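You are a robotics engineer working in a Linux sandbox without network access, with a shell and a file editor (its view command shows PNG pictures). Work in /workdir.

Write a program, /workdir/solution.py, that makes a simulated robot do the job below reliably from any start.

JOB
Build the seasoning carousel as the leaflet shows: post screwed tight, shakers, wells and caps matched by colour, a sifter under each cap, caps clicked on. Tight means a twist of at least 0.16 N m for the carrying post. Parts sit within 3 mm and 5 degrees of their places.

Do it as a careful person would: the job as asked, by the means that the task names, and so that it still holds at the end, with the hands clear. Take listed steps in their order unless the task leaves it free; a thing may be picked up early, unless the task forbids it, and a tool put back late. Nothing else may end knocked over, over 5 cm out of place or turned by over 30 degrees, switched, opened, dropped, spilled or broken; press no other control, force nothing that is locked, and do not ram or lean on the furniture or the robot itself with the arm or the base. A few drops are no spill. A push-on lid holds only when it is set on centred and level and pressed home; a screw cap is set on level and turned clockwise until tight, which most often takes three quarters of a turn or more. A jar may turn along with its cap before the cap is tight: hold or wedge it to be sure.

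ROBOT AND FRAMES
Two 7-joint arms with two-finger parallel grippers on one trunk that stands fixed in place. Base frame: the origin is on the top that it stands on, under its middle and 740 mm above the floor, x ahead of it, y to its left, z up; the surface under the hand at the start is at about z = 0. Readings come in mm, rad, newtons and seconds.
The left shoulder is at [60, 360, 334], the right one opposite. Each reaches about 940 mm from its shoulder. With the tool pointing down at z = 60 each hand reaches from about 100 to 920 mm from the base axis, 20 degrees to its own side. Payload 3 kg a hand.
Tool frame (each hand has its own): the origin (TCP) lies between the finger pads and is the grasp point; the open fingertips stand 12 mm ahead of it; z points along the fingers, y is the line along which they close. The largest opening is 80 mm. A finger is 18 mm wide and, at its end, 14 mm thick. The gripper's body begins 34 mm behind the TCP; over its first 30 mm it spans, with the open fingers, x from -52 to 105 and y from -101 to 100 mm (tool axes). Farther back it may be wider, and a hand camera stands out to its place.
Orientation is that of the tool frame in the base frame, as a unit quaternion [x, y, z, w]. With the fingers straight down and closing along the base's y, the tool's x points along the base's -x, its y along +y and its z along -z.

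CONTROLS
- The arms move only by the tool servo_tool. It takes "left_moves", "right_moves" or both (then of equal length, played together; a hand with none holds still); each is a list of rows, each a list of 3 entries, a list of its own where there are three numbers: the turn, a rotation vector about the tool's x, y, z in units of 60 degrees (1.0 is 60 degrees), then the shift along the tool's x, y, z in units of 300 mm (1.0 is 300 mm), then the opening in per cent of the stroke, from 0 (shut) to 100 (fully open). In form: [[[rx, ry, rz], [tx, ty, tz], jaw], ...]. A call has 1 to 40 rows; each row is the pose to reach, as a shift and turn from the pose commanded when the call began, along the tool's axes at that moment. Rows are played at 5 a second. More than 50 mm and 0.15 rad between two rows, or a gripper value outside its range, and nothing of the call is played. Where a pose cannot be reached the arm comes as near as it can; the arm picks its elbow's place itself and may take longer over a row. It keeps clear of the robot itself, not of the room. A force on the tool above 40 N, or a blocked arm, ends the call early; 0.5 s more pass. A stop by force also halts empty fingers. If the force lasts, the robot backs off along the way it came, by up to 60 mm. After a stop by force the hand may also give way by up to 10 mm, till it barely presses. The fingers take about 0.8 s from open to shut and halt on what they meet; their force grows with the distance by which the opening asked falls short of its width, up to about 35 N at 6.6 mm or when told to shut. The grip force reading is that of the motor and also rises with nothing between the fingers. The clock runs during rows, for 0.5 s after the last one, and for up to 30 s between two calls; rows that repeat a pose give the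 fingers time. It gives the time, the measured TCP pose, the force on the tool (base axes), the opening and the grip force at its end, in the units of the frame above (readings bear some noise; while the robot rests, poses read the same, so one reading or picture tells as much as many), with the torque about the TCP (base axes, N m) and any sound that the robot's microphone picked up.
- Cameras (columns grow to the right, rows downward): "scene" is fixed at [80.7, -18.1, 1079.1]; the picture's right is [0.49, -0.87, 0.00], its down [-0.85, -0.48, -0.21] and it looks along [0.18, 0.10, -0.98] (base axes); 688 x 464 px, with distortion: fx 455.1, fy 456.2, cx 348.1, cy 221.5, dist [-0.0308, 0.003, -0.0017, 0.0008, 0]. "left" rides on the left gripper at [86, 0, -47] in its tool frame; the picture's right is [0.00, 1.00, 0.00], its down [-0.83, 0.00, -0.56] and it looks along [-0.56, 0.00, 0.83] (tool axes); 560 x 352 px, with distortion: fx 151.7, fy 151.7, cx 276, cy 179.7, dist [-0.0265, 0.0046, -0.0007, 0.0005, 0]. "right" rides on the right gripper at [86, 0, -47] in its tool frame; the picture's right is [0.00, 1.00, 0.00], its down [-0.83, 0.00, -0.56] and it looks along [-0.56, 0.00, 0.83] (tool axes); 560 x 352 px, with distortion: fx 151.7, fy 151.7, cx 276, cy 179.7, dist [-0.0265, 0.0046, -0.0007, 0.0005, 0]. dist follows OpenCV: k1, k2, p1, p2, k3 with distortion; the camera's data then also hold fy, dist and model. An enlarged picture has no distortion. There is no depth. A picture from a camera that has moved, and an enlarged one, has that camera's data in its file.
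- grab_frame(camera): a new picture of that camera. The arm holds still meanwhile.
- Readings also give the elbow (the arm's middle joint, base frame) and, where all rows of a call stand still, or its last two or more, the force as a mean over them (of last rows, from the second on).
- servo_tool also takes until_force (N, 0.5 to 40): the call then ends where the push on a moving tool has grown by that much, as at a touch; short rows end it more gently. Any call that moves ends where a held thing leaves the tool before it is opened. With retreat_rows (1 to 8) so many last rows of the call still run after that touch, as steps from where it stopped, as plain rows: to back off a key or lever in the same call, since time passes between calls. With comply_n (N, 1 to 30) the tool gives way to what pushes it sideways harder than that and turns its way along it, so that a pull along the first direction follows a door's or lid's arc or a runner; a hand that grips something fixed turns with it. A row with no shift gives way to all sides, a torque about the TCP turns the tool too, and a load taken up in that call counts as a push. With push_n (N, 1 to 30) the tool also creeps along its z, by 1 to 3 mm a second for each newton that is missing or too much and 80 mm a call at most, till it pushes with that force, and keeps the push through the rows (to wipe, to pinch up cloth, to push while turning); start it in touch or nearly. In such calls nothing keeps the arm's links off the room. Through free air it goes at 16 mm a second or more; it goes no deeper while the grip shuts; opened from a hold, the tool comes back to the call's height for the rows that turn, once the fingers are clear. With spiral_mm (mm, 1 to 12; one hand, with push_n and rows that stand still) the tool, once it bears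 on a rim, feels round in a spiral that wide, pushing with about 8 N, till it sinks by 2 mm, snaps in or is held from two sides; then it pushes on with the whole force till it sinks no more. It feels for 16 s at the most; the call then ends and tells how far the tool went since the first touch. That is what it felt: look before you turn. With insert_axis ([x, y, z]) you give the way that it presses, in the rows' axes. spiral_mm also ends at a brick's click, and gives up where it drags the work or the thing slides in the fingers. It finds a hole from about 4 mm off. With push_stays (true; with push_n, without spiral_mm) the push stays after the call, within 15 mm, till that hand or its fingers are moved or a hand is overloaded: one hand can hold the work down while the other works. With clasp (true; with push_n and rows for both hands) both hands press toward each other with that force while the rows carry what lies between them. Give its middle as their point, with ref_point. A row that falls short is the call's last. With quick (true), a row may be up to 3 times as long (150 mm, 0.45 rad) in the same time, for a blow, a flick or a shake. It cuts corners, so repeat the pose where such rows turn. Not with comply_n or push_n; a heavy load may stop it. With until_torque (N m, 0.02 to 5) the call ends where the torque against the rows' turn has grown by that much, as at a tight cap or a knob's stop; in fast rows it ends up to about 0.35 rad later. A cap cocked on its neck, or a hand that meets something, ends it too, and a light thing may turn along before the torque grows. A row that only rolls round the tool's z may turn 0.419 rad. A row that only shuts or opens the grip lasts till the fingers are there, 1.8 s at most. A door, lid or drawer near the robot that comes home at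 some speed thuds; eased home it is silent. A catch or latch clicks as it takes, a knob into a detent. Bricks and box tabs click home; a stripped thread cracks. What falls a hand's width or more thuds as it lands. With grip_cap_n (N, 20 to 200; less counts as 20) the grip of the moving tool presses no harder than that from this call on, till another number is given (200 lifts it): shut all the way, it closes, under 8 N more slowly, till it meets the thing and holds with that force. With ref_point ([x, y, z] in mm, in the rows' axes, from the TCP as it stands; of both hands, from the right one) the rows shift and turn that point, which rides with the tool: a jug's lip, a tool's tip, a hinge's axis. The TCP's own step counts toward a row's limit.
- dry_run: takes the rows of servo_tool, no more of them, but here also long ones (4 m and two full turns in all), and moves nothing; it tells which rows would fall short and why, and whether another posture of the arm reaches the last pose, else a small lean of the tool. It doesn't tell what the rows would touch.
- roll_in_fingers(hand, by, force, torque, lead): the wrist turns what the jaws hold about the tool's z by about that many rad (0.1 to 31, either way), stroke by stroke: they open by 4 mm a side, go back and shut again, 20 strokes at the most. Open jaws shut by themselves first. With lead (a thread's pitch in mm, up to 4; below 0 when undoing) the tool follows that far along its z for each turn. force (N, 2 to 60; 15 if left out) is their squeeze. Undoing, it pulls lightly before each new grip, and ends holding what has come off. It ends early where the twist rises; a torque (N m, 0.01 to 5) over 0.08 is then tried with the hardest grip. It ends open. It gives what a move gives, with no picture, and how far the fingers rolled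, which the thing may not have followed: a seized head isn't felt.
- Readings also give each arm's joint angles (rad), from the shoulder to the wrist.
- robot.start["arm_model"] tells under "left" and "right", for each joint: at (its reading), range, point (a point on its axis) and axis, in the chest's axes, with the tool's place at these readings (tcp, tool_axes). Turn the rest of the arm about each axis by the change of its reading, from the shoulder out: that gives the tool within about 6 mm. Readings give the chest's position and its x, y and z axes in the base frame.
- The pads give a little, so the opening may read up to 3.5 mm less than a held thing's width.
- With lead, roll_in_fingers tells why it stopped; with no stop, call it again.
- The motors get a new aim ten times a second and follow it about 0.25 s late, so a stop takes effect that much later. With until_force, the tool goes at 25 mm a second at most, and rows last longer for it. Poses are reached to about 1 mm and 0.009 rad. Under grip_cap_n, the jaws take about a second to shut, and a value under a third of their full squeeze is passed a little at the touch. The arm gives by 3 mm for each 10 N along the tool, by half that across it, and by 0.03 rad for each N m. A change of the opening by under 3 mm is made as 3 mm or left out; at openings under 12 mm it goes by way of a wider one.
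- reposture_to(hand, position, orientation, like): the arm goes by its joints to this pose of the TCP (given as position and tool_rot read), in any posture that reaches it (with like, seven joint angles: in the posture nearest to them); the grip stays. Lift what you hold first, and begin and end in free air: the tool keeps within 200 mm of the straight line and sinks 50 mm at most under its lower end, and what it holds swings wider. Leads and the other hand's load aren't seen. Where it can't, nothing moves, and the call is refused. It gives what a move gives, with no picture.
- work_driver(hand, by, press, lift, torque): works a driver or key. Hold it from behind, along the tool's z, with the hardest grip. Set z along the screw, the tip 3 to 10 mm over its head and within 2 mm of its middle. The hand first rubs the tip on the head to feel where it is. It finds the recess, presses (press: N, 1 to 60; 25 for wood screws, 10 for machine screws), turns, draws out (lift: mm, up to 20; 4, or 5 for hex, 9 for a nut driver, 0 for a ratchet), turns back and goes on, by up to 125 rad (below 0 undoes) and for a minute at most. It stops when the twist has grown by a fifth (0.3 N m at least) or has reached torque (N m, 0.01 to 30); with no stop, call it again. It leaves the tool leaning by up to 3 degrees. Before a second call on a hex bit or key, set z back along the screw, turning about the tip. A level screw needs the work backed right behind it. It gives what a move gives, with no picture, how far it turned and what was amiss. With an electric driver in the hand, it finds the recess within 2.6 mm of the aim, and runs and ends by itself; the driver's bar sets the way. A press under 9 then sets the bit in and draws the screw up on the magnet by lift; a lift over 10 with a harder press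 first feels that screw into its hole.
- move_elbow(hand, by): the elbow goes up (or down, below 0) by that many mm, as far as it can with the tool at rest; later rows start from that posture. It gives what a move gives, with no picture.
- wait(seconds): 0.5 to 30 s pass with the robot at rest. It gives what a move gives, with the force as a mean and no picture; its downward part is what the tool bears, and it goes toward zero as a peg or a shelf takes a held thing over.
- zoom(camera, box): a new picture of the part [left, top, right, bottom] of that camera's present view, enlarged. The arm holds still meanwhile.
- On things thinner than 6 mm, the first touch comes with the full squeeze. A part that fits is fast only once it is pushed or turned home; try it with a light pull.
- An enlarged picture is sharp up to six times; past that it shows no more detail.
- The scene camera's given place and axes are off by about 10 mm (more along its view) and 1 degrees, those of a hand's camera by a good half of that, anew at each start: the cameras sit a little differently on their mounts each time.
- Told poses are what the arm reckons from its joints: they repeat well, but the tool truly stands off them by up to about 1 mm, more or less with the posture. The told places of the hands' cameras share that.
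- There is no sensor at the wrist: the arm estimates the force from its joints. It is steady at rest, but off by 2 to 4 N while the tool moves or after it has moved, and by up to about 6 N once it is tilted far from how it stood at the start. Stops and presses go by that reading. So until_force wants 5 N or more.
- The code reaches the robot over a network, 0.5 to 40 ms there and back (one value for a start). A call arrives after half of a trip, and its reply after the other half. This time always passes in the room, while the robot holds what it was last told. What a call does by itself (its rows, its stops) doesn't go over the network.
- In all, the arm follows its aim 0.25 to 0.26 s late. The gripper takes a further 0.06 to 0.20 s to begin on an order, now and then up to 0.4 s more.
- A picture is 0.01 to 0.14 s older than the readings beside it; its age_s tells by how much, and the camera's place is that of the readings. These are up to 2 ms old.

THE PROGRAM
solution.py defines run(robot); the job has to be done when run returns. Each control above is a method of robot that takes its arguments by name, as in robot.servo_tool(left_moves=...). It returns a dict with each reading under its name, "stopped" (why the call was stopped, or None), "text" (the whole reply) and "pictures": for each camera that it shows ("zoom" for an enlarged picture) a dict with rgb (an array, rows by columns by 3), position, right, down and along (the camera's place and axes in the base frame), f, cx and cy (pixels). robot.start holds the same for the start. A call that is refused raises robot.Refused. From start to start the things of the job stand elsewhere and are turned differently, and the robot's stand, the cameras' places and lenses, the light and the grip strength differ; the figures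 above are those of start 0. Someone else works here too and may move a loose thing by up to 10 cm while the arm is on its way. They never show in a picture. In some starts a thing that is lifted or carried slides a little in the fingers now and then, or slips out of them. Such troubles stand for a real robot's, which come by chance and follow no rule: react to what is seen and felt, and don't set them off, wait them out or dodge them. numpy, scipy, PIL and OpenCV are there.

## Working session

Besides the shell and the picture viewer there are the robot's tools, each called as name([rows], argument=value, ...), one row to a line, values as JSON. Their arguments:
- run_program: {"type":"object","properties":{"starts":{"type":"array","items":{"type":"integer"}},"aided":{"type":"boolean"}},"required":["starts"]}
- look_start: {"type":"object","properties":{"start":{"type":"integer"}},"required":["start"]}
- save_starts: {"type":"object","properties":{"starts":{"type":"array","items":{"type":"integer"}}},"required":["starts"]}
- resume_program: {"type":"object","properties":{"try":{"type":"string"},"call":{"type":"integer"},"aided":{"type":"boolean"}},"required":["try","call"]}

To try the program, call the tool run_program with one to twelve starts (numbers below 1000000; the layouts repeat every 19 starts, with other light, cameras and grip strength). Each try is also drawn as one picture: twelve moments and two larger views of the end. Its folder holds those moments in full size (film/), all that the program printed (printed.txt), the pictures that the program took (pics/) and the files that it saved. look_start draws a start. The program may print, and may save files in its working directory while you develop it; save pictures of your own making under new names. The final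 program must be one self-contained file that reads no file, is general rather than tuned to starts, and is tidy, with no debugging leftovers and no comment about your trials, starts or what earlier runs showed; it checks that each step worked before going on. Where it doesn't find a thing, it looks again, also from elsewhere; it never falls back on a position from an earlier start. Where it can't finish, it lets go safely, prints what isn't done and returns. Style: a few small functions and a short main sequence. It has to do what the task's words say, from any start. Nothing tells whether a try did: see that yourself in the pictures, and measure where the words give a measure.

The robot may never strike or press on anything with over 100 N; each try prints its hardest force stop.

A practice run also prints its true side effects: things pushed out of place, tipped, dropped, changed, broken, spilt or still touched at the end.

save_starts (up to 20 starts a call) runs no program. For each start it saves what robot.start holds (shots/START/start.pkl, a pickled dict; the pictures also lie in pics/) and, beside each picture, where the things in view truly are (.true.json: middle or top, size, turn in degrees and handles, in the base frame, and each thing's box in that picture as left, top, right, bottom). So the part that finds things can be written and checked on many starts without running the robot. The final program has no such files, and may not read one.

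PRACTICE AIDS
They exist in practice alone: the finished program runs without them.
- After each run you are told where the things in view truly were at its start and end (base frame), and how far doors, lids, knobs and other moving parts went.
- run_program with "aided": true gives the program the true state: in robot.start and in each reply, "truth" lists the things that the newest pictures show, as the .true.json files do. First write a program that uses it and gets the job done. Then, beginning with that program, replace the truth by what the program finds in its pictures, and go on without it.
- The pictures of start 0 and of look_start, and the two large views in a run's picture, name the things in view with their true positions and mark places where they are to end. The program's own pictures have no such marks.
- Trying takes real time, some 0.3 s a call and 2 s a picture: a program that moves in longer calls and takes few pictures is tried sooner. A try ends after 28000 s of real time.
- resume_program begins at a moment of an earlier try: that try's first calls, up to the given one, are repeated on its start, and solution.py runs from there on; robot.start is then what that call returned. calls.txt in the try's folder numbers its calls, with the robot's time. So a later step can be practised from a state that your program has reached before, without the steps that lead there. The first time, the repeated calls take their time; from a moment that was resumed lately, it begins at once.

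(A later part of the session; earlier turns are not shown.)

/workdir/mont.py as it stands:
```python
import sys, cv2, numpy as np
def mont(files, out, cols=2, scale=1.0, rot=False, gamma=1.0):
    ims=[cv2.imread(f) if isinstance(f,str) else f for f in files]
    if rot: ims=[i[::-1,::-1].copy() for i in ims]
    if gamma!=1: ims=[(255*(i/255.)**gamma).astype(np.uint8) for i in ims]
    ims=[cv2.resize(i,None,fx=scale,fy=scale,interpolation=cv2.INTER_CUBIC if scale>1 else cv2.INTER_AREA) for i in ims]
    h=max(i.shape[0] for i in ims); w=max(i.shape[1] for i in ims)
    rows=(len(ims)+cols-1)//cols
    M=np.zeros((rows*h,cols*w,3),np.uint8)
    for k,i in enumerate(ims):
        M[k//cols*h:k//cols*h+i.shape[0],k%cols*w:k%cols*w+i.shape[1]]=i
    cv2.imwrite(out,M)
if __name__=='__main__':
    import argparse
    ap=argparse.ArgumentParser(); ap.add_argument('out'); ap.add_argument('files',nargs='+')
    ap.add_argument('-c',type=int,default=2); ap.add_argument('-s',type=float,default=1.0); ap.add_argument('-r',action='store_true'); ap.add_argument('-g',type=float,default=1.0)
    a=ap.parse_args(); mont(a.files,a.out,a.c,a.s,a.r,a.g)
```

```bash
cd /workdir && cat src/h_plan.py src/i_hands.py src/j_steps.py src/z_main.py
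```

```text
# ---------------------------------------------------------------- planning a move

BACK_OFF = 75.0
SPARE_GAP = 10.0
ELBOW_ROOM = 330.0
BETWEEN_ARMS = np.array([330.0, 0.0, 0.0])
# For each lean of the fingers: its cost, the least height of the fingertips, and how far the part is ahead of the tool.
Lean = namedtuple("Lean", "cost tips ahead")
LEANS = {0: Lean(0.0, 1.5, 0), -15: Lean(0.2, 1.5, 0), 15: Lean(0.2, 1.5, 0), 30: Lean(0.3, 1.5, 0),
         45: Lean(0.7, 1.5, 2), 52: Lean(1.2, 1.5, 4), 57: Lean(2.2, 6.7, 10)}
Move = namedtuple("Move", "cost hand hold pick place")


def planned_hold(part, lean, seat=True):
    """For a move on the table the fingers take a low part as far down as they can."""
    tips = part.kind.tips if seat or part.kind.height > 25 else LEANS[lean].tips
    below = tips + 12 * np.cos(np.radians(lean)) + 9 * abs(np.sin(np.radians(lean)))
    return Hold(part, np.array([LEANS[lean].ahead, 0, -below]) @ tool_axes(0, lean), lean)


def hold_cost(hold):
    """Leaning fingers have only their corners on a low part."""
    covered = hold.part.kind.height + hold.base @ hold.axis() + 15
    return LEANS[hold.lean].cost + 3 * (hold.lean > 30 and covered < 10)


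def stops(hold, base, axes):
    """The tool's points with the part at a base: there, straight over it, and backed off for a look."""
    grip = base - axes @ hold.base
    over = grip + hold.part.kind.lift * UP
    return grip, over, over - BACK_OFF * axes[..., 2]


def glide_gaps(rig, hand, hold, q, load=NO_LOAD, keep=14.0):
    """The least gaps along runs of postures (n by steps by 7), with the fingers open round the part."""
    gaps = rig.gaps(hand, q.reshape(-1, 7), hold.part.kind.width + SPARE_GAP, load, (hold.part,), keep, PARKED)
    return np.reshape(gaps, (2, *q.shape[:2])).min(2)


def glide_in(hand, q, hold, base, axes):
    """The postures passed from q by way of the stop over a base down to it."""
    grip, over, _ = stops(hold, base, axes)
    above = follow(hand, q, over, axes, 4)
    return np.concatenate([q[:, None], above, follow(hand, above[:, -1], grip, axes, 3)], 1)


def reaches(rig, hand, hold, base, most=250):
    """Postures at the look stop from which the hand can glide in to the base, and what each costs."""
    axes = tool_axes(np.arange(0, 360, 7.5), hold.lean)
    grip, over, back = stops(hold, base, axes)
    q, index = postures(hand, grip, axes, 24)
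    if len(q):
        arm, parts = glide_gaps(rig, hand, hold, q[:, None])
        good = rig.random.permutation(np.flatnonzero((arm > 1) & (parts > 2)))[:most]
        q, index = q[good], index[good]
    if not len(q):
        return q, np.zeros(0)
    for stop in (over, back):
        q = follow(hand, q, stop[index], axes[index], 3)[:, -1]
    run = glide_in(hand, q, hold, base, axes[index])
    swing = np.abs(np.diff(run, axis=1)).max((1, 2))
    arm, parts = glide_gaps(rig, hand, hold, run)
    loaded = glide_gaps(rig, hand, hold, run[:, :4], hold.balls())[1]
    end_arm, end_parts = rig.gaps(hand, q, FULL_GAP, hold.balls(), (hold.part,), other=PARKED)
    good = (arm > 1) & (parts > 2) & (loaded > 4) & (end_arm > 1) & (end_parts > 8) & (swing < 0.22)
    good &= norm(tool_pose(hand, q)[0] - back[index]) < 2
    cost = 0.06 * (25 - np.minimum(arm, end_arm)).clip(0) + 0.2 * (12 - parts).clip(0) + 3 * swing
    cost += sum(2 * (joint_distance(q, failed) < 1) for failed in rig.shunned[hand])
    return q[good], cost[good]


def pair_up(rig, hand, hold, picks, places):
    """The cheapest pick and place between which there is a way for the part; None if there is none."""
    (pick_q, pick_cost), (place_q, place_cost) = picks, places
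    cost = (pick_cost + 0.1 * joint_distance(rig.joints(hand), pick_q))[:, None] + place_cost
    cost += 0.5 * joint_distance(pick_q[:, None], place_q)
    for _ in range(3 if cost.size else 0):
        i, j = np.unravel_index(cost.argmin(), cost.shape)
        if plan_way(rig, hand, pick_q[i], place_q[j], hold.balls(), PARKED):
            return Move(cost[i, j] + hold_cost(hold), hand, hold, pick_q[i], place_q[j])
        cost[np.ix_(joint_distance(pick_q[i], pick_q) < 1, joint_distance(place_q[j], place_q) < 1)] += 10
    return None


def grips(part, goal):
    """The (likely cost, hand, hold) to take a part to a goal with, the cheapest first."""
    def guess(hand, hold):
        away = [norm((base - ARM_FOOT * MIRROR[hand])[:2]) for base in (part.base, goal)]
        return hold_cost(hold) + sum(max(abs(d - 480) - 200, 0) for d in away) / 150

    seat = goal[2] > 0
    holds = [planned_hold(part, lean, seat) for lean in LEANS if abs(lean) <= min(part.kind.most_lean, 52 if seat else 90)]
    return sorted([(guess(hand, hold), hand, hold) for hand in HANDS for hold in holds], key=lambda grip: grip[0])


def plan_move(rig, part, goal):
    """A hand, a hold and postures that take a part to a goal in one go; None if there are none."""
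    best = None
    for guess, hand, hold in grips(part, goal):
        if best and best.cost < guess + 1.2:
            break
        picks = reaches(rig, hand, hold, part.base)
        move = len(picks[0]) and pair_up(rig, hand, hold, picks, reaches(rig, hand, hold, goal))
        if move and (not best or move.cost < best.cost):
            best = move
    return best


def take_costs(rig, part, among):
    """For one grip after the other, what it costs to get at a part among other parts."""
    for _, hand, hold in grips(part, part.base):
        with rig.room.supposing(among):
            cost = reaches(rig, hand, hold, part.base)[1]
        yield cost.min(initial=np.inf) + hold_cost(hold)


def can_take(rig, part, among, most=np.inf):
    return any(cost < most for cost in take_costs(rig, part, among))


def hemmed_in(rig, part):
    """Whether a part stands in the carousel's place, or will be much harder to get at beside it."""
    carousel = Part(CAROUSEL, rig.room.find(FOOT, mounted=True)[0].base)
    gap = norm((part.base - carousel.base)[:2]) - CAROUSEL.radius - part.kind.radius
    if gap < 12 or gap > 150 or can_take(rig, part, [carousel], 2.5):
        return gap < 12
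    return not can_take(rig, part, [carousel], min(take_costs(rig, part, [])) + 1)


def blockers(rig, part):
    """The loose parts that have to go before a hand can get at a part."""
    if can_take(rig, part, rig.room.parts):
        return []
    near = [other for other in rig.room.loose() if other is not part and norm(other.base - part.base) < ELBOW_ROOM]
    staying = [other for other in rig.room.parts if other not in near]
    if not can_take(rig, part, staying):
        raise Trouble(f"the {part} is out of reach")
    for other in sorted(near, key=lambda other: -norm(other.base - part.base)):
        if can_take(rig, part, staying + [other]):
            staying.append(other)
    return [other for other in near if other not in staying]


def free_spots(room, part, near, clear_of=()):
    """Bare places on the table for a part, the roomy and near ones first, out of the way to some others."""
    spots = grid(np.arange(180, 540, 20), np.arange(room.right + 100, room.left - 100, 20), [0])
    balls, radii = spots[:, None] + 12 * UP, np.array([part.kind.radius])
    foot = room.find(FOOT, mounted=True)[0]
    gap = np.minimum.reduce([room.part_gap(balls, radii, (part,)), room.fixed_gap(balls, radii) - 30,
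                             norm(spots - foot.base) - CAROUSEL.radius - part.kind.radius - 15])
    from_arms = np.min([norm(spots - place) for place, _ in ROBOT_FEET[1:]], 0)
    cost = norm(spots - near) / 200 + (60 - gap).clip(0) / 15 + (300 - from_arms).clip(0) / 40
    cost += sum((ELBOW_ROOM - norm(spots - other.base)).clip(0) / 20 for other in clear_of)
    chosen = []
    for k in np.argsort(cost):
        if gap[k] > 12 and all(norm(spots[k] - other) > 70 for other in chosen + [part.base]):
            chosen.append(spots[k])
    return chosen[:8]


# ---------------------------------------------------------------- handling

TOUCH, GUARD = 7.0, 12.0
CAP_SNAP = 2.0


def holds(rig, hand):
    return rig.hold[hand] is not None and -5 < rig.width(hand) - rig.hold[hand].part.kind.width < 2.5


def check_held(rig, hand):
    if rig.hold[hand] and not holds(rig, hand):
        raise Lost(f"the {rig.hold[hand].part} is not held")


def approach(rig, hand, point, axes):
    """A slow glide that is to meet nothing."""
    reply = rig.glide(hand, point, axes, 5.0, until_force=GUARD)
    check_held(rig, hand)
    if reply["stopped"]:
        raise Lost(f"the {hand} hand met something")
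    if norm(rig.point(hand) - point) > 4:
        raise Trouble(f"the {hand} hand fell short")


@contextmanager
def close_work(rig, hand, postures):
    """Goes to a look stop; whatever happens then, the hand rises straight up and comes back there."""
    park(rig, OTHER[hand])
    rig.shunned[hand].append(postures[0])
    travel(rig, hand, postures)
    check_held(rig, hand)
    stop, axes = rig.point(hand), rig.axes(hand)
    try:
        yield
        rig.shunned[hand].pop()
    finally:
        for _ in range(3):
            rise = stop[2] + BACK_OFF * axes[2, 2] - rig.point(hand)[2]
            if rise > 3:
                rig.glide(hand, rig.point(hand) + rise * UP, step=8.0)
        for _ in range(3):
            if norm(stop - rig.point(hand)) > 5:
                rig.glide(hand, stop, axes, 15.0)


def way_in(rig, hand, hold, base):
    """The tool's axes and its stops at and over a base, if the hand can glide there from where it is."""
    axes = tool_axes(rig.yaw(hand), hold.lean)
    run = glide_in(hand, rig.joints(hand)[None], hold, base, axes)
    arm, parts = glide_gaps(rig, hand, hold, run, keep=0.0)
    if arm[0] < -8 or parts[0] < -1:
        raise Trouble(f"no clear way in for the {hold.part}")
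    return axes, *stops(hold, base, axes)[:2]


def pick(rig, move):
    hand, hold, part = move.hand, move.hold, move.hold.part
    with close_work(rig, hand, [move.pick] * 2):
        look_at(rig, hand, part)
        axes, _, over = way_in(rig, hand, hold, part.base)
        rig.jaw[hand] = part.kind.width + SPARE_GAP
        approach(rig, hand, over, axes)
        look_at(rig, hand, part)
        axes, grip, over = way_in(rig, hand, hold, part.base)
        if norm(over - rig.point(hand)) > 1.5:
            approach(rig, hand, over, axes)
        approach(rig, hand, grip, axes)
        rig.set_jaw(hand, 0)
        rig.hold[hand] = hold
        try:
            check_held(rig, hand)
            rig.hold[hand] = mark_edges(*hold_picture(rig, hand))
        except Trouble:
            let_go(rig, hand)
            raise
        rig.room.parts.remove(part)
    check_held(rig, hand)


def held_base(rig, hand):
    return rig.point(hand) + rig.axes(hand) @ rig.hold[hand].base


def lower(rig, hand, base, beyond=4.0):
    """Takes the held part down to a base, and so far beyond, till it touches."""
    axes, grip, over = way_in(rig, hand, rig.hold[hand], base)
    approach(rig, hand, over, axes)
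    rig.glide(hand, grip - beyond * UP, axes, 2.0, until_force=TOUCH)
    check_held(rig, hand)


def feel_in(rig, hand, base, beyond):
    """Feels for the seat in a small spiral, and goes on down to a base."""
    rig.glide(hand, rig.point(hand), rest=2, push_n=8, spiral_mm=3, insert_axis=(-rig.axes(hand)[2]).tolist())
    rest = held_base(rig, hand)[2] - base[2]
    if rest > 1:
        rig.glide(hand, rig.point(hand) - (rest + beyond) * UP, step=2.0, until_force=TOUCH)
    check_held(rig, hand)


def is_down(rig, hand, base):
    return held_base(rig, hand)[2] < base[2] + 2.5


def has_arrived(rig, hand, base):
    """Whether the held part is down at a base, as a new picture shows it."""
    look_at_hold(rig, hand)
    return is_down(rig, hand, base)


def let_go(rig, hand):
    """Opens the fingers; the part is taken to stay where it was held."""
    part = rig.hold[hand].part
    part.base = held_base(rig, hand)
    rig.set_jaw(hand, part.kind.width + SPARE_GAP)
    rig.hold[hand] = None
    if part not in rig.room.parts:
        rig.room.parts.append(part)


def slide_on(rig, hand, seat):
    beyond = 0.0 if rig.hold[hand].part.kind.drop else 4.0
    lower(rig, hand, seat, beyond)
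    if has_arrived(rig, hand, seat):
        return True
    feel_in(rig, hand, seat, beyond)
    return has_arrived(rig, hand, seat)


def screw_on(rig, hand, seat):
    """Screws the post down tight; if it does not get there, it is unscrewed and held again."""
    lower(rig, hand, seat)
    rig.jaw[hand] = POST.width + SPARE_GAP
    for _ in range(3):
        if "torque asked" in rig.call("roll_in_fingers", hand=hand, by=31, force=20, torque=0.3, lead=1.25)["text"]:
            with suppress(Trouble):
                if has_arrived(rig, hand, seat):
                    return True
            break
    rig.call("roll_in_fingers", hand=hand, by=-31, force=40, lead=-1.25)
    rig.set_jaw(hand, 0)
    return False


def click_on(rig, hand, seat):
    """Presses the cap down till it snaps. The arm yields most along the tool, so it aims that way too."""
    snaps, rim = rig.snaps, seat + CAP_SNAP * UP
    lower(rig, hand, rim)
    if not is_down(rig, hand, rim):
        feel_in(rig, hand, rim, 4.0)
    along = rig.axes(hand)[:, 2]
    press = along * -along[2] - UP
    for _ in range(12):
        if rig.snaps > snaps or not is_down(rig, hand, rim) or rig.read[hand + "_ft_force"][2] > 29:
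            break
        rig.glide(hand, rig.point(hand) + 1.5 * press / norm(press), rest=2)
        check_held(rig, hand)
    return rig.snaps > snaps


FASTENINGS = {POST: screw_on, CAP: click_on}


def seat_of(room, kind, colour):
    """The mounted part that a kind goes on, and the base at which it is let go there."""
    under = room.find(kind.under, colour, mounted=True)[0]
    return under, under.base + (kind.rise + kind.drop) * UP


def mount(rig, move, colour):
    """Picks a part up and puts it in its seat. What is not fastened there is looked at once it is let go."""
    hand, part, kind = move.hand, move.hold.part, move.hold.part.kind
    under = seat_of(rig.room, kind, colour)[0]
    pick(rig, move)
    for _ in range(3):
        with close_work(rig, hand, [move.place] * 2):
            if kind is not TURNTABLE:
                look_at_seat(rig, hand, under)
            look_at_hold(rig, hand)
            if FASTENINGS.get(kind, slide_on)(rig, hand, seat_of(rig.room, kind, colour)[1]):
                let_go(rig, hand)
                break
    else:
        raise Trouble(f"the {part} does not go into its seat")
    seat = under.base + kind.rise * UP
    part.base = left = np.append(part.base[:2], seat[2])
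    if kind not in FASTENINGS and norm(look_at(rig, hand, part) - left) > 4:
        raise Trouble(f"the {part} does not sit in its seat")
    part.colour, part.mounted = colour, True
    carry_along(rig.room, part, seat)


def put_down(rig, hand, spot, postures):
    """Sets the held part down at a spot on the table."""
    part = rig.hold[hand].part
    with close_work(rig, hand, postures):
        with suppress(Trouble):
            look_at_hold(rig, hand)
        lower(rig, hand, spot, 6.0)
        let_go(rig, hand)
    part.base = part.base * [1, 1, 0]
    look_at(rig, hand, part)


def set_aside(rig, part, near, clear_of=()):
    """Moves a part to a bare place, and before it the parts that are in the way."""
    for other in blockers(rig, part) if len(clear_of) < 2 else []:
        set_aside(rig, other, other.base, (*clear_of, part))
    for spot in free_spots(rig.room, part, near, clear_of):
        move = plan_move(rig, part, spot)
        if move:
            pick(rig, move)
            return put_down(rig, move.hand, spot, [move.place] * 2)
    raise Trouble(f"the {part} cannot be set aside")


def free_hand(rig, hand):
    """Sets down what a hand still holds, and opens it."""
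    if holds(rig, hand):
        hold = rig.hold[hand]
        for spot in free_spots(rig.room, hold.part, rig.point(hand) * [1, 1, 0]):
            q, cost = reaches(rig, hand, hold, spot)
            if len(q):
                put_down(rig, hand, spot, q[np.argsort(cost + joint_distance(rig.joints(hand), q))][:20:4])
                break
        else:
            raise Trouble(f"there is no place to set the {hold.part} down")
    rig.hold[hand] = None
    if rig.jaw[hand] < FULL_GAP:
        rig.set_jaw(hand, FULL_GAP)


def make_room(rig):
    """Moves the parts that the carousel would cover or hem in, the tall ones first."""
    for part in sorted(rig.room.loose(), key=lambda part: -part.kind.height):
        if part.kind is not TURNTABLE and hemmed_in(rig, part):
            set_aside(rig, part, (part.base + BETWEEN_ARMS) / 2)


def next_move(rig, kind, colour):
    """Plans a part's move to its seat; where that is awkward, the part is first brought nearer."""
    seat = seat_of(rig.room, kind, colour)[1]
    if not rig.room.find(kind, colour):
        raise Lost(f"no {kind.name} was found")
    part = min(rig.room.find(kind, colour), key=lambda part: norm(part.base - seat))
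    move = plan_move(rig, part, seat)
    if not move or move.cost > 4.5 and norm(part.base - BETWEEN_ARMS) > 200:
        set_aside(rig, part, BETWEEN_ARMS)
        move = plan_move(rig, part, seat)
    if not move:
        raise Trouble(f"the {part} cannot be brought to its seat")
    return move


# ---------------------------------------------------------------- the job

STEPS = [(BEARING, ""), (TURNTABLE, ""), (POST, "")] + list(itertools.product((SHAKER, SIFTER, CAP), COLOURS))


def persist(attempts, action, *arguments):
    for _ in range(attempts - 1):
        with suppress(Trouble):
            return action(*arguments)
    return action(*arguments)


def get_ready(rig):
    find_room(rig)
    for hand in ("right", "left"):
        persist(2, calibrate, rig, hand, rig.room.parts[0])


def fit_part(rig, kind, colour):
    """One try at a step of the leaflet; a part that has gone astray calls for a new look over the table."""
    try:
        for hand in HANDS:
            free_hand(rig, hand)
        if not rig.room.surveyed:
            survey(rig)
            if sum(part.kind is kind for part in rig.room.parts) < kind.count:
                search_seat(rig, kind, colour)
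        if kind is TURNTABLE:
            make_room(rig)
        if kind is SHAKER and not rig.room.find(WELL, mounted=True):
            find_wells(rig)
        mount(rig, next_move(rig, kind, colour), colour)
    except Lost:
        rig.room.surveyed = False
        raise


def stand_clear(rig):
    for action, hand in itertools.product((free_hand, park), HANDS):
        with suppress(Trouble):
            persist(3, action, rig, hand)


def run(robot):
    rig, steps = Rig(robot), list(STEPS)
    try:
        persist(3, get_ready, rig)
        while steps:
            persist(7, fit_part, rig, *steps[0])
            del steps[0]
        print("The carousel is built.")
    except Trouble as trouble:
        print(f"Stopped: {trouble}. Not fitted:", ", ".join(f"{colour} {kind.name}".strip() for kind, colour in steps))
    finally:
        stand_clear(rig)
```

```bash
cd /workdir && cat exphead.py exp.py; cat edit.py; cat ovm.sh
```

```text
import pickle, time, traceback, os
np.set_printoptions(precision=2, suppress=True, linewidth=200)
LOG = open('log.txt', 'w'); STATE = dict(calls=0, n=0, t=0.0); os.makedirs('ov', exist_ok=True)
def note(*a):
    print('%4d %5.0f' % (STATE['calls'], STATE['t']), *a, file=LOG, flush=True)
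def extra(r):
    return ' | '.join(l for l in r['text'].split('\n') if l and not l.startswith(('left_', 'right_', 'time_s', 'chest', 'head pan')) and 'joints allow a turn' not in l)
def overlay(view, things, tag):
    im = (255 * (view.picture['rgb'][..., ::-1] / 255.) ** 0.6).astype(np.uint8)
    for t in things:
        p, n, s = outline_pixels(view, *t)
        for u in p[s][::2]:
            if np.abs(u).max() < 3000: cv2.circle(im, (int(u[0] * 16), int(u[1] * 16)), 8, (255, 0, 255), -1, cv2.LINE_AA, 4)
    STATE['n'] += 1; name = '%03d_%s' % (STATE['n'], tag.replace(' ', '_'))
    cv2.putText(im, name, (4, 14), 0, .5, (0, 255, 255)); cv2.imwrite('ov/%s.jpg' % name, im)
    pickle.dump((dict(view.picture), view.eye, view.axes, [(tuple(t[0]),) + tuple(t[1:]) for t in things]), open('ov/%s.pkl' % name, 'wb'))
    return STATE['n']
_call = Rig.call
def call(self, control, **a):
    STATE['calls'] += 1
    try: r = _call(self, control, **a)
    except Trouble as e:
        note('REFUSED', e); raise
    STATE['t'] = r.get('time_s', STATE['t'])
    if control == 'zoom': STATE['truth'] = r.get('truth')
    opts = {k: v for k, v in a.items() if not k.endswith('_moves') and k != 'hand'}
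    h = a.get('hand') or ('left' if 'left_moves' in a else 'right')
    if control in ('roll_in_fingers',) or (r['stopped'] and opts.get('until_force') != TOUCH) or (control == 'servo_tool' and (extra(r) and not r['stopped'] or 'sound' in r['text'] or 'push_n' in opts or 'until_torque' in opts)) or (control == 'reposture_to' and 'sound' in r['text']):
        note('   ', control, h, opts if control != 'reposture_to' else '', self.point(h), 'F', np.array(r[h + '_ft_force']), 'T', np.array(r[h + '_ft_torque']), 'w', self.width(h), extra(r)[:400])
    return r
Rig.call = call
def spy(name, after):
    f = globals()[name]
    def g(*a, **k):
        t = time.time()
        try: r = f(*a, **k)
        except Trouble as e:
            note('!!', name, e); raise
        after(r, time.time() - t, *a, **k); return r
    globals()[name] = g
_fit = fit_outlines
def fit_outlines(*a, **k):
    r = _fit(*a, **k); STATE['q'] = r[1]; return r
_locate = locate
def locate(view, part, *a, **k):
    was = part.base.copy()
    try: r = _locate(view, part, *a, **k)
    except Trouble as e:
        note('!! locate', part, was, 'q %.2f' % STATE['q'], '#%d' % overlay(view, [(part.kind.close_outline, was, UP)], 'LOST ' + str(part))); raise
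    note(' loc', part, r.round(1), 'd', (r - was).round(1), 'q %.2f' % STATE['q'], '#%d' % overlay(view, [(part.kind.close_outline, r, UP)], str(part))); return r
_fit_hold = fit_hold
def fit_hold(view, h0, point, axes):
    h, q = _fit_hold(view, h0, point, axes)
    n = overlay(view, [(h.part.kind.close_outline, point + axes @ h.base, axes @ h.axis())], 'hold ' + str(h.part))
    up = h0.axis(); fr = tool_axes(0, h0.lean); d = fr @ (h.base - h0.base); tr = ''
    mid = point + axes @ (h0.base + up * h0.part.kind.height / 2)
    T = STATE.get('truth'); T = T.get('things', T) if isinstance(T, dict) else T
    if T:
        t = min(T, key=lambda t: norm(np.array(t.get('centre', [9e9] * 3)) - mid) + 100 * (h0.part.kind.name not in t['name'].split()[-1]))
        tr = 'TRUE (%s) tilt %s' % (' '.join('%.1f' % x for x in fr @ ((np.array(t['centre']) - mid) @ axes)), t.get('tilt'))
    pickle.dump((flat(h0.part), h0.base, h0.lean, point, axes, tr), open('ov/%03d.hold' % n, 'wb'))
    note(' hold', h.part, np.r_[d, h.lean - h0.lean].round(1), 'at', (point + axes @ h.base).round(1), 'q %.2f' % q, '#%d' % n, tr)
    return h, q
_mark = mark_edges
def mark_edges(view, h, point, axes):
    n = overlay(view, [(h.part.kind.close_outline, point + axes @ h.base, axes @ h.axis())], 'ref ' + str(h.part))
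    pickle.dump((flat(h.part), h.base, h.lean, point, axes, ''), open('ov/%03d.hold' % n, 'wb'))
    r = _mark(view, h, point, axes); note('ref', h.part, len(r.marks[0]), '#%d' % n); return r
spy('plan_move', lambda r, t, rig, part, goal: note('PLAN', part, part.base.round(), '->', goal.round(), r and '%s %d cost %.1f' % (r.hand, r.hold.lean, r.cost), '%.1fs' % t))
spy('lower', lambda r, t, rig, hand, base, *a: note(' lower', (held_base(rig, hand) - base).round(1), 'w', rig.width(hand)))
spy('fit_part', lambda *a: None)
spy('get_ready', lambda *a: None)
spy('free_hand', lambda *a: None)
spy('calibrate', lambda r, t, rig, hand, foot: note('CAL', hand, rig.mount[hand][:3], np.degrees(rig.mount[hand][3:]), foot.base))
spy('survey', lambda r, t, rig, *a: note('SURVEY', rig.room.right, rig.room.left, np.array(rig.room.leaflet), [(str(p), *p.base[:2].round().astype(int).tolist()) for p in rig.room.parts if not p.mounted], '%.0fs' % t))
KINDS = {k.name: k for k in (FOOT, WELL) + LOOSE_KINDS}
def flat(p): return (p.kind.name, p.base, p.colour, p.mounted)
def unflat(t): return Part(KINDS[t[0]], *t[1:])
def keep_state(rig, name):
    pickle.dump(dict(parts=[flat(p) for p in rig.room.parts], room=(rig.room.right, rig.room.left, rig.room.leaflet), mount=rig.mount, calls=STATE['calls'],
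                     lens={h: tuple(l) for h, l in rig.lens.items()}, jaw=rig.jaw, hold={h: o and (flat(o.part), o.base, o.lean, o.marks) for h, o in rig.hold.items()},
                     read={k: v for k, v in rig.read.items() if k not in ('pictures', 'arm_model')}), open(name + '.pkl', 'wb'))
def restore(robot, s):
    rig = Rig.__new__(Rig); rig.robot = robot; rig.read = dict(s['read']); rig.room = Room(); rig.random = np.random.default_rng(1); rig.snaps = 0; rig.shunned = {h: [] for h in HANDS}
    rig.room.right, rig.room.left, rig.room.leaflet = s['room']; rig.room.clutter = 0.0; rig.room.surveyed = True; rig.room.parts = [unflat(t) for t in s['parts']]
    rig.mount, rig.jaw, rig.lens = s['mount'], s['jaw'], {h: Lens(*l) for h, l in s['lens'].items()}
    rig.hold = {h: o and Hold(unflat(o[0]), *o[1:]) for h, o in s['hold'].items()}; STATE['calls'] = s['calls']
    return rig

def run(robot):
    rig = restore(robot, RESUME) if RESUME else Rig(robot)
    try:
        if not RESUME: persist(3, get_ready, rig)
        for k, (kind, colour) in enumerate(STEPS):
            if rig.room.find(kind, colour, mounted=True): continue
            keep_state(rig, 'state%02d' % k); note('STEP', k, kind.name, colour)
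            persist(7, fit_part, rig, kind, colour)
        keep_state(rig, 'state%02d' % (k + 1))
        note('DONE'); print('done')
    except Exception:
        note(traceback.format_exc()[-500:]); print('failed'); keep_state(rig, 'failed')
    stand_clear(rig)
def sub(f,a,b,n=1):
    s=open(f).read(); assert a in s,(f,a); open(f,'w').write(s.replace(a,b) if n==0 else s.replace(a,b,n))
def swap(f,name,new):
    """replace top-level def/class `name`"""
    import re
    s=open(f).read(); m=re.search(r'^(def|class) %s\b'%name,s,re.M); assert m,name
    e=re.search(r'\n\n\n(?=\S)',s[m.start():]); end=m.start()+e.start()+1 if e else len(s)
    new=new.strip('\n')
    open(f,'w').write(s[:m.start()]+(new+'\n'+s[end:] if new else s[end+2:]))
#!/bin/sh
# ovm.sh run first last [cols] [scale]
python - "$@" <<'P'
import sys,glob,os
from mont import mont
r=glob.glob('runs/%s*'%sys.argv[1])[0]; a=sys.argv[2]
if ',' in a: ks=[int(x) for x in a.split(',') if x]; rest=sys.argv[3:]
else: ks=range(int(a),int(sys.argv[3])+1); rest=sys.argv[4:]
fs=[f for f in sorted(glob.glob(r+'/ov/*.jpg')) if int(os.path.basename(f)[:3]) in ks]
mont(fs,'tmp/m.png',int(rest[0]) if rest else 3,float(rest[1]) if len(rest)>1 else 1.0)
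P
```

```bash
cd /workdir && ./lg.sh 028 260; ls runs/028_start114
```

```text
== 028_start114
85 STEP 0 bearing
102 SURVEY 18
126 lower [0.4 0.5 32.1] w 49.6
129 servo_tool left {'push_n': 8, 'spiral_mm': 3, } [300.6 192. 31.3] F [-1.2 1.1 -0.9] w 49.6 the left tool went since the first touch: [0.3, 1.2, -2.6] | stops so far: 1, the hardest at 40 N | stopped in row 3 (left hand): the force on the tool passed its limit 
558 STEP 12 sifter green
585 hold sifter [0. 0. 0. 0.] at [248.9 231.7 92.9] q -0.08 #105
587 !! fit_part the sifter lies askew in the fingers
631 STEP 13 cap blue
661 servo_tool left {} [243.3 152.2 110.4] F [-3.6 -0.7 16.9] w 49.2 heard: snap | stops so far: 1, the hardest at 40 N
665 STEP 14 cap yellow
700 servo_tool right {} [318.3 124.2 109.1] F [0.4 -4.4 17.5] w 49.2 heard: snap | stops so far: 1, the hardest at 40 N
704 STEP 15 cap red
735 servo_tool right {} [368.8 186. 109.5] F [5.1 -0.6 16.8] w 49.2 heard: snap | stops so far: 1, the hardest at 40 N
739 STEP 16 cap black
763 lower [-0.2 0.5 16.] w 48.8
764 servo_tool left {'push_n': 8, 'spiral_mm': 3, } [322. 251.4 111.6] F [-0.2 2.1 10.2] w 48.8 the left tool went since the first touch: [-0.3, -0.2, -0.8] | stops so far: 1, the hardest at 40 N
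766 servo_tool left {} [322.1 251.9 110.6] F [-0.3 3.4 14.5] w 48.8 heard: snap | stops so far: 1, the hardest at 40 N
770 STEP 17 cap green
794 lower [-0.2 1.8 -0.7] w 49.2
799 servo_tool right {} [246.2 232.4 107.9] F [-6. 2.1 15.] w 49.2 heard: snap | stops so far: 1, the hardest at 40 N
803 DONE
== 028_start117
86 STEP 0 bearing
102 SURVEY 18
129 STEP 1 turntable
196 lower [-1.2 0.4 29.2] w 33.8
199 servo_tool right {'push_n': 8, 'spiral_mm': 3, } [299.8 189.6 47.9] F [0.4 -0.8 -1.] w 33.8 the right tool went since the first touch: [0.1, -1.6, -28.8] | stopped in row 3 (right hand): it sank and bears again, or is held from two sides; the commanded pose is
694 STEP 17 cap green
734 DONE
== 028_start118
86 STEP 0 bearing
103 SURVEY 18
517 STEP 12 sifter green
536 REFUSED reposture_to was refused: it found no way there; nothing moved
536 !! fit_part no clear way for the left arm
582 STEP 13 cap blue
607 lower [0.2 -0.3 10.] w 49.0
608 servo_tool left {'push_n': 8, 'spiral_mm': 3, } [248.5 150. 112.] F [-2.9 0. 8.5] w 49.0 the left tool went since the first touch: [3.8, -1.4, 0.0]
688 STEP 16 cap black
713 lower [0.2 0.5 14.9] w 48.8
714 servo_tool left {'push_n': 8, 'spiral_mm': 3, } [317.7 252.2 111.1] F [2.4 3.4 8.6] w 48.8 the left tool went since the first touch: [-0.1, -1.3, -0.4]
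722 STEP 17 cap green
756 DONE
== 028_start121
85 STEP 0 bearing
101 SURVEY 18
218 STEP 2 post
242 lower [0.1 0. 11.3] w 32.0
246 hold post [-2.1 0.5 -7. 1.] at [301.1 189. 55.8] q 0.81 #29
249 STEP 3 shaker blue
263 !! locate blue shaker [298.34 485.02 0.] q 0.03 #32
264 !! fit_part the blue shaker is not where it was
278 SURVEY 15
458 STEP 9 sifter yellow
511 lower [1.5 0.2 0.5] w 39.6
581 STEP 12 sifter green
606 hold sifter [0. 0. 0. 0.] at [243.4 229.3 92.6] q 0.12 #106
608 !! fit_part the sifter lies askew in the fingers
655 STEP 13 cap blue
678 lower [-0. -0.3 10.1] w 48.6
679 servo_tool right {'push_n': 8, 'spiral_mm': 3, } [249.6 143.4 110.2] F [-1.4 -3.4 6.3] w 48.6 the right tool went since the first touch: [3.0, -6.9, -1.0]
778 STEP 17 cap green
814 DONE
== 028_start122
86 STEP 0 bearing
102 SURVEY 18
208 STEP 3 shaker blue
222 !! locate blue shaker [400.82 504.34 0.] q 0.06 #27
223 !! fit_part the blue shaker is not where it was
240 SURVEY 15
426 STEP 9 sifter yellow
450 lower [1.6 -0.6 -0.1] w 39.1
717 STEP 17 cap green
754 DONE
== 028_start123
84 STEP 0 bearing
100 SURVEY 18
433 STEP 10 sifter red
457 lower [0.4 0. 2.5] w 39.1
460 servo_tool right {'push_n': 8, 'spiral_mm': 3, } [367.6 -208.8 116.] F [-3.2 -1.7 9.5] w 39.1 the right tool went since the first touch: [1.1, -0.1, -2.0]
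468 !! fit_part the sifter does not sit in its seat
488 lower [1.6 1.2 -0.8] w 39.6
495 STEP 11 sifter black
505 !! locate sifter [113.91 58.3 0.] q 0.06 #91
506 !! fit_part the sifter is not where it was
525 SURVEY 7
644 STEP 14 cap yellow
670 lower [0.4 -0.1 10.3] w 49.3
671 servo_tool right {'push_n': 8, 'spiral_mm': 3, } [326.5 -271.2 110.8] F [-0.1 -2.7 7.6] w 49.3 the right tool went since the first touch: [6.7, 0.7, -1.1]
737 STEP 17 cap green
759 lower [-0.5 -0.6 9.6] w 49.3
760 servo_tool right {'push_n': 8, 'spiral_mm': 3, } [239.5 -177.1 110.6] F [-1.5 -0.8 8.8] w 49.3 the right tool went since the first touch: [-0.1, 1.0, -1.0]
767 DONE
calls.txt
film
film.png
log.txt
ov
pics
printed.txt
solution.py
state00.pkl
state01.pkl
state02.pkl
state03.pkl
state04.pkl
state05.pkl
state06.pkl
state07.pkl
state08.pkl
state09.pkl
state10.pkl
state11.pkl
state12.pkl
state13.pkl
state14.pkl
state15.pkl
state16.pkl
state17.pkl
state18.pkl
```

```bash
cd /workdir && ./lg.sh 028_start114 260 all | sed -n '/STEP 12/,/STEP 13/p'; ./ovm.sh 028_start114 100 111 4 0.6
```

```text
558 STEP 12 sifter green
559 servo_tool left {} [362.7 259. 201.1] F [-0.4 0.6 0.3] T [-0.14 -0.17 0.1] w 79.9 stops so far: 1, the hardest at 40 N
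559 PLAN sifter [97. 619. 0.] -> [248. 231. 93.] left 15 cost 4.2 2.5s
564 loc sifter [99.6 619.5 0.] d [2.6 0.5 0.] q 0.91 #100
565 servo_tool left {'until_force': 12.0} [99.1 619.7 42.] F [0.6 0.4 0.9] T [-0.05 -0.11 0.11] w 51.1 stops so far: 1, the hardest at 40 N
567 loc sifter [99.4 619.4 0.3] d [-0.2 -0.1 0.3] q 0.92 #101
568 servo_tool left {'until_force': 12.0} [99.5 619.4 21.3] F [-0.5 -0.1 0.8] T [-0.04 -0.11 0.08] w 51.1 stops so far: 1, the hardest at 40 N
569 servo_tool left {} [99.5 619.3 21.3] F [-0.2 -0.3 1.1] T [0.01 -0.07 0.07] w 39.2 stops so far: 1, the hardest at 40 N
571 ref sifter 82 #102
572 servo_tool left {} [99.8 619.6 42.] F [0.8 0.5 0.5] T [-0.17 -0.05 0.07] w 39.2 stops so far: 1, the hardest at 40 N
573 servo_tool left {} [113.2 609.4 115.3] F [-0.5 0.4 -0.1] T [-0.06 -0.19 0.14] w 39.2 stops so far: 1, the hardest at 40 N
579 loc green shaker [248.6 231.9 33.] d [0.1 0.5 -0.] q 0.70 #103
581 hold sifter [0. 0. 0. 0.] at [231.6 241.1 185.5] q 0.75 #104
582 servo_tool left {'until_force': 12.0} [248.7 232.5 134.8] F [0.3 1.7 0.2] T [-0.17 -0.18 0.2] w 39.2 stops so far: 1, the hardest at 40 N
583 lower [0.3 -0.2 -0.1] w 39.2
585 hold sifter [0. 0. 0. 0.] at [248.9 231.7 92.9] q -0.08 #105
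586 servo_tool left {} [248.2 231.9 134.] F [0.3 0.5 0.2] T [0. 0.02 0.12] w 39.2 stops so far: 1, the hardest at 40 N
587 servo_tool left {} [232.2 241.5 207.6] F [-0.7 0.5 -0.1] T [-0.15 -0.25 0.22] w 39.2 stops so far: 1, the hardest at 40 N
587 !! fit_part the sifter lies askew in the fingers
591 hold sifter [0. 0. 0. 0.] at [350.2 389. 92.5] q 0.81 #106
592 servo_tool left {'until_force': 12.0} [359.9 372.3 42.1] F [0.3 -0.7 1.4] T [0.03 -0.1 0.15] w 39.2 stops so far: 1, the hardest at 40 N
593 lower [-0.2 -0.3 -0.1] w 39.2
594 servo_tool left {} [359.9 371.6 21.7] F [-0.2 0.1 1.8] T [-0.02 -0.09 0.23] w 51.4 stops so far: 1, the hardest at 40 N
595 servo_tool left {} [359.9 371.2 41.6] F [-0.2 0.3 0.4] T [-0.03 -0.16 0.15] w 51.4 stops so far: 1, the hardest at 40 N
596 servo_tool left {} [350.5 389.7 114.9] F [-0.1 0.7 -0.2] T [-0.08 -0.23 0.2] w 51.4 stops so far: 1, the hardest at 40 N
598 loc sifter [359.9 371.1 -0.] d [0.1 -0.6 -0.] q 0.90 #107
599 servo_tool left {} [350.4 389.5 114.6] F [0. 0.6 -0.1] T [-0.08 -0.21 0.19] w 79.9 stops so far: 1, the hardest at 40 N
599 PLAN sifter [360. 371. -0.] -> [249. 232. 93.] right 0 cost 2.0 3.6s
607 loc sifter [359.7 371.4 0.2] d [-0.2 0.3 0.2] q 0.89 #108
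608 servo_tool right {'until_force': 12.0} [360. 371.4 40.1] F [-1.2 1.8 -0.3] T [-0.06 -0.12 0.04] w 51.1 stops so far: 1, the hardest at 40 N
610 loc sifter [359.6 371.1 0.3] d [-0.1 -0.3 0.3] q 0.83 #109
611 servo_tool right {'until_force': 12.0} [359.1 370.6 19.4] F [-2.6 2.4 0.7] T [-0.11 -0.25 -0.09] w 51.1 stops so far: 1, the hardest at 40 N
612 servo_tool right {} [359. 370.6 20.2] F [-2.8 2.8 0.7] T [-0.18 -0.37 -0.14] w 39.2 stops so far: 1, the hardest at 40 N
614 ref sifter 91 #110
615 servo_tool right {} [359.9 371. 39.9] F [-0.1 0. 0.1] T [0.14 -0.14 -0.08] w 39.2 stops so far: 1, the hardest at 40 N
616 servo_tool right {} [360.4 371.5 115.2] F [-2.2 -0.7 -1.1] T [0.16 -0.4 -0.16] w 39.2 stops so far: 1, the hardest at 40 N
620 loc green shaker [249. 231.9 33.1] d [0.4 -0. 0.1] q 0.68 #111
622 hold sifter [0. 0. 0. 0.] at [248.8 232.1 187.8] q 0.72 #112
623 servo_tool right {'until_force': 12.0} [248. 232.1 133.7] F [-0.7 1.5 -1.6] T [-0.02 -0.26 0.02] w 39.2 stops so far: 1, the hardest at 40 N
624 lower [0.4 0.2 0.3] w 39.2
626 hold sifter [0. 0. 0. 0.] at [249.4 232.1 93.3] q 0.79 #113
627 servo_tool right {} [249.4 231.7 112.8] F [-1.6 0.8 -1.8] T [0.03 -0.18 0.03] w 51.4 stops so far: 1, the hardest at 40 N
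628 servo_tool right {} [249.4 231.8 133.6] F [-0.7 2.2 -1.5] T [-0.07 -0.12 -0.19] w 51.4 stops so far: 1, the hardest at 40 N
629 servo_tool right {} [249. 231.6 207.3] F [-0.6 1.3 -0.8] T [0.09 -0.1 -0.06] w 51.4 stops so far: 1, the hardest at 40 N
631 loc sifter [249.3 232.1 93.1] d [-0. 0. 0.1] q 0.89 #114
631 STEP 13 cap blue
```

View /workdir/tmp/m.png

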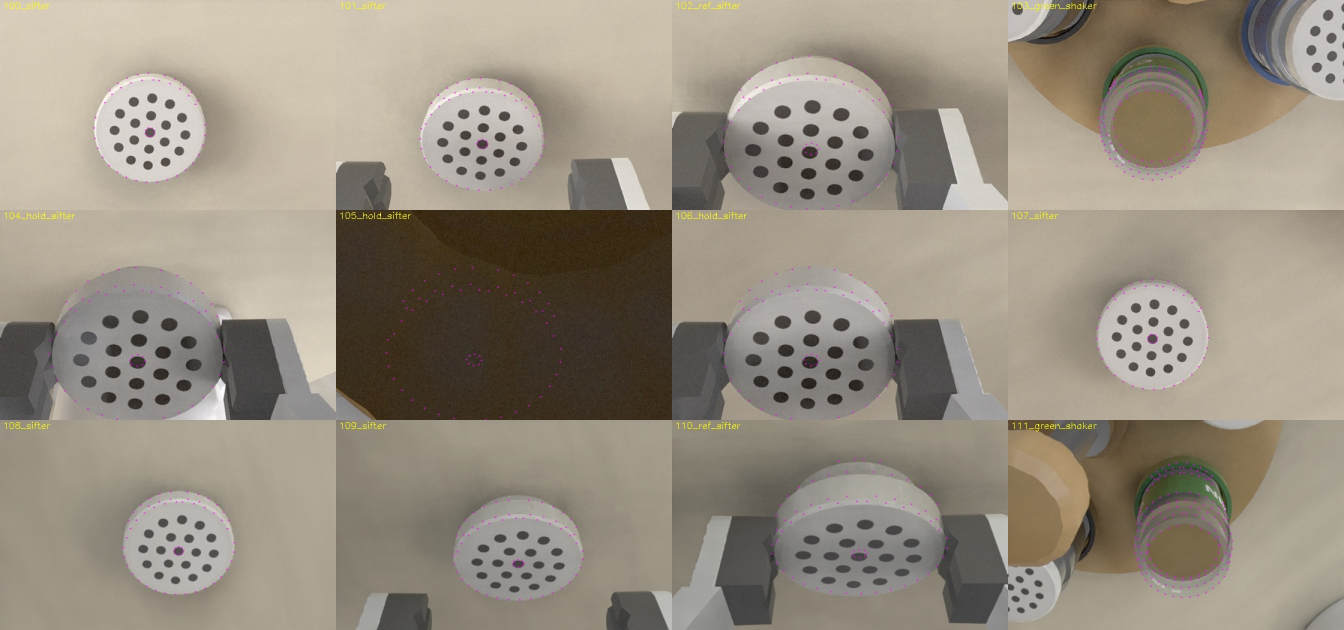

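```bash
cd /workdir && ./lg.sh 028_start123 260 all | sed -n '/STEP 10/,/STEP 11/p'; ./ovm.sh 028_start123 74 90 5 0.55
```

```text
433 STEP 10 sifter red
434 PLAN sifter [238. 102. 0.] -> [365. -209. 93.] right 30 cost 1.9 8.3s
441 loc sifter [239.3 101.8 0.] d [1.3 -0.2 0.] q 0.98 #75
444 loc sifter [239.4 101.5 0.1] d [0.1 -0.2 0.1] q 0.90 #76
448 ref sifter 73 #77
453 loc red shaker [365.8 -208.6 33.] d [0.8 0.7 -0.] q 0.50 #78
455 hold sifter [0. 0. 0. 0.] at [399.5 -195. 178.3] q 0.83 #79
457 lower [0.4 0. 2.5] w 39.1
459 hold sifter [0. 0. 0. 0.] at [366.1 -208.6 95.5] q 0.80 #80
460 servo_tool right {'push_n': 8, 'spiral_mm': 3, } [367.6 -208.8 116.] F [-3.2 -1.7 9.5] T [0.12 -0.2 -0.1] w 39.1 the right tool went since the first touch: [1.1, -0.1, -2.0]
462 hold sifter [0. 0. 0. 0.] at [367.6 -208.7 93.1] q 0.80 #81
468 loc sifter [363.3 -209.2 93.2] d [-4.4 -0.5 0.2] q 0.82 #82
468 !! fit_part the sifter does not sit in its seat
469 PLAN sifter [363. -209. 93.] -> [366. -209. 93.] right 30 cost 2.3 9.8s
472 loc sifter [363.4 -208.8 93.2] d [0.1 0.4 0.2] q 0.86 #83
475 loc sifter [362.9 -209.1 93.2] d [-0.5 -0.3 0.2] q 0.81 #84
479 ref sifter 69 #85
484 loc red shaker [362.4 -209.9 33.] d [-3.4 -1.3 0.] q 0.36 #86
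486 hold sifter [0. 0. 0. 0.] at [400.1 -194.6 178.6] q 0.90 #87
488 lower [1.6 1.2 -0.8] w 39.6
490 hold sifter [0. 0. 0. 0.] at [364. -208.7 92.2] q 0.88 #88
495 loc sifter [363. -209.4 93.1] d [0.1 0.2 0.1] q 0.63 #89
495 STEP 11 sifter black
```

View /workdir/tmp/m.png

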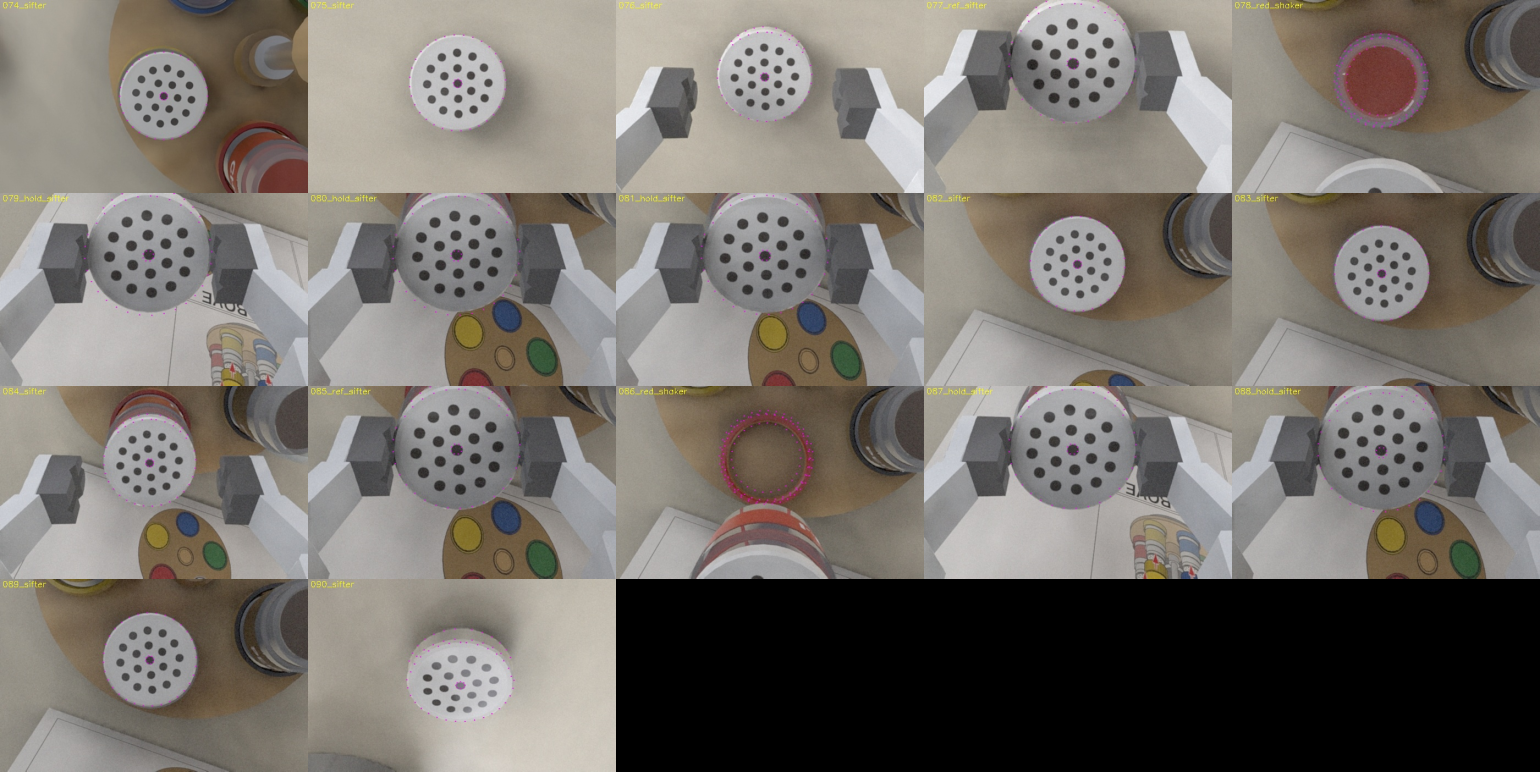

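```bash
cd /workdir && ls runs | tr '\n' ' '; grep -n -i "left the\|not held\|thud\|slip" runs/*/log.txt | cut -c1-330 | head -30
```

```text
002_start0 003_start0 004_start0 005_start0 006_start0 007_start0 008_start0 008_start1 009_start0 009_start1 009_start13 009_start3 009_start6 009_start9 010_start1 011_start1 012_start1 013_start0 013_start1 014_start1 015_start1 016_start1 017_start1 018_start1 019_start1 019_start2 020_start1 020_start2 020_start3 020_start4 021_start2 021_start3 021_start4 021_start5 021_start6 021_start7 022_start0 022_start10 022_start11 022_start12 022_start13 022_start14 022_start15 022_start16 022_start17 022_start18 022_start8 022_start9 023_start8 024_start1 024_start2 025_start1 026_start1 027_start1 027_start10 027_start5 027_start6 028_start114 028_start117 028_start118 028_start121 028_start122 028_start123 runs/020_start2/log.txt:72: 324   665     servo_tool left {} [380.5 -60.4  92.3] F [ 1.3 -0.7 -0.5] T [ 0.14  0.06 -0.34] w 23.5 stopped in row 1 (left hand): the held thing left the tool; the commanded pose is now the measured one
runs/020_start2/log.txt:73: 325   666 !! fit_part the red shaker is not held
runs/020_start3/log.txt:47: 225   454 !! lower the blue shaker is not held
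runs/020_start3/log.txt:48: 226   456 !! fit_part the blue shaker is not held
```

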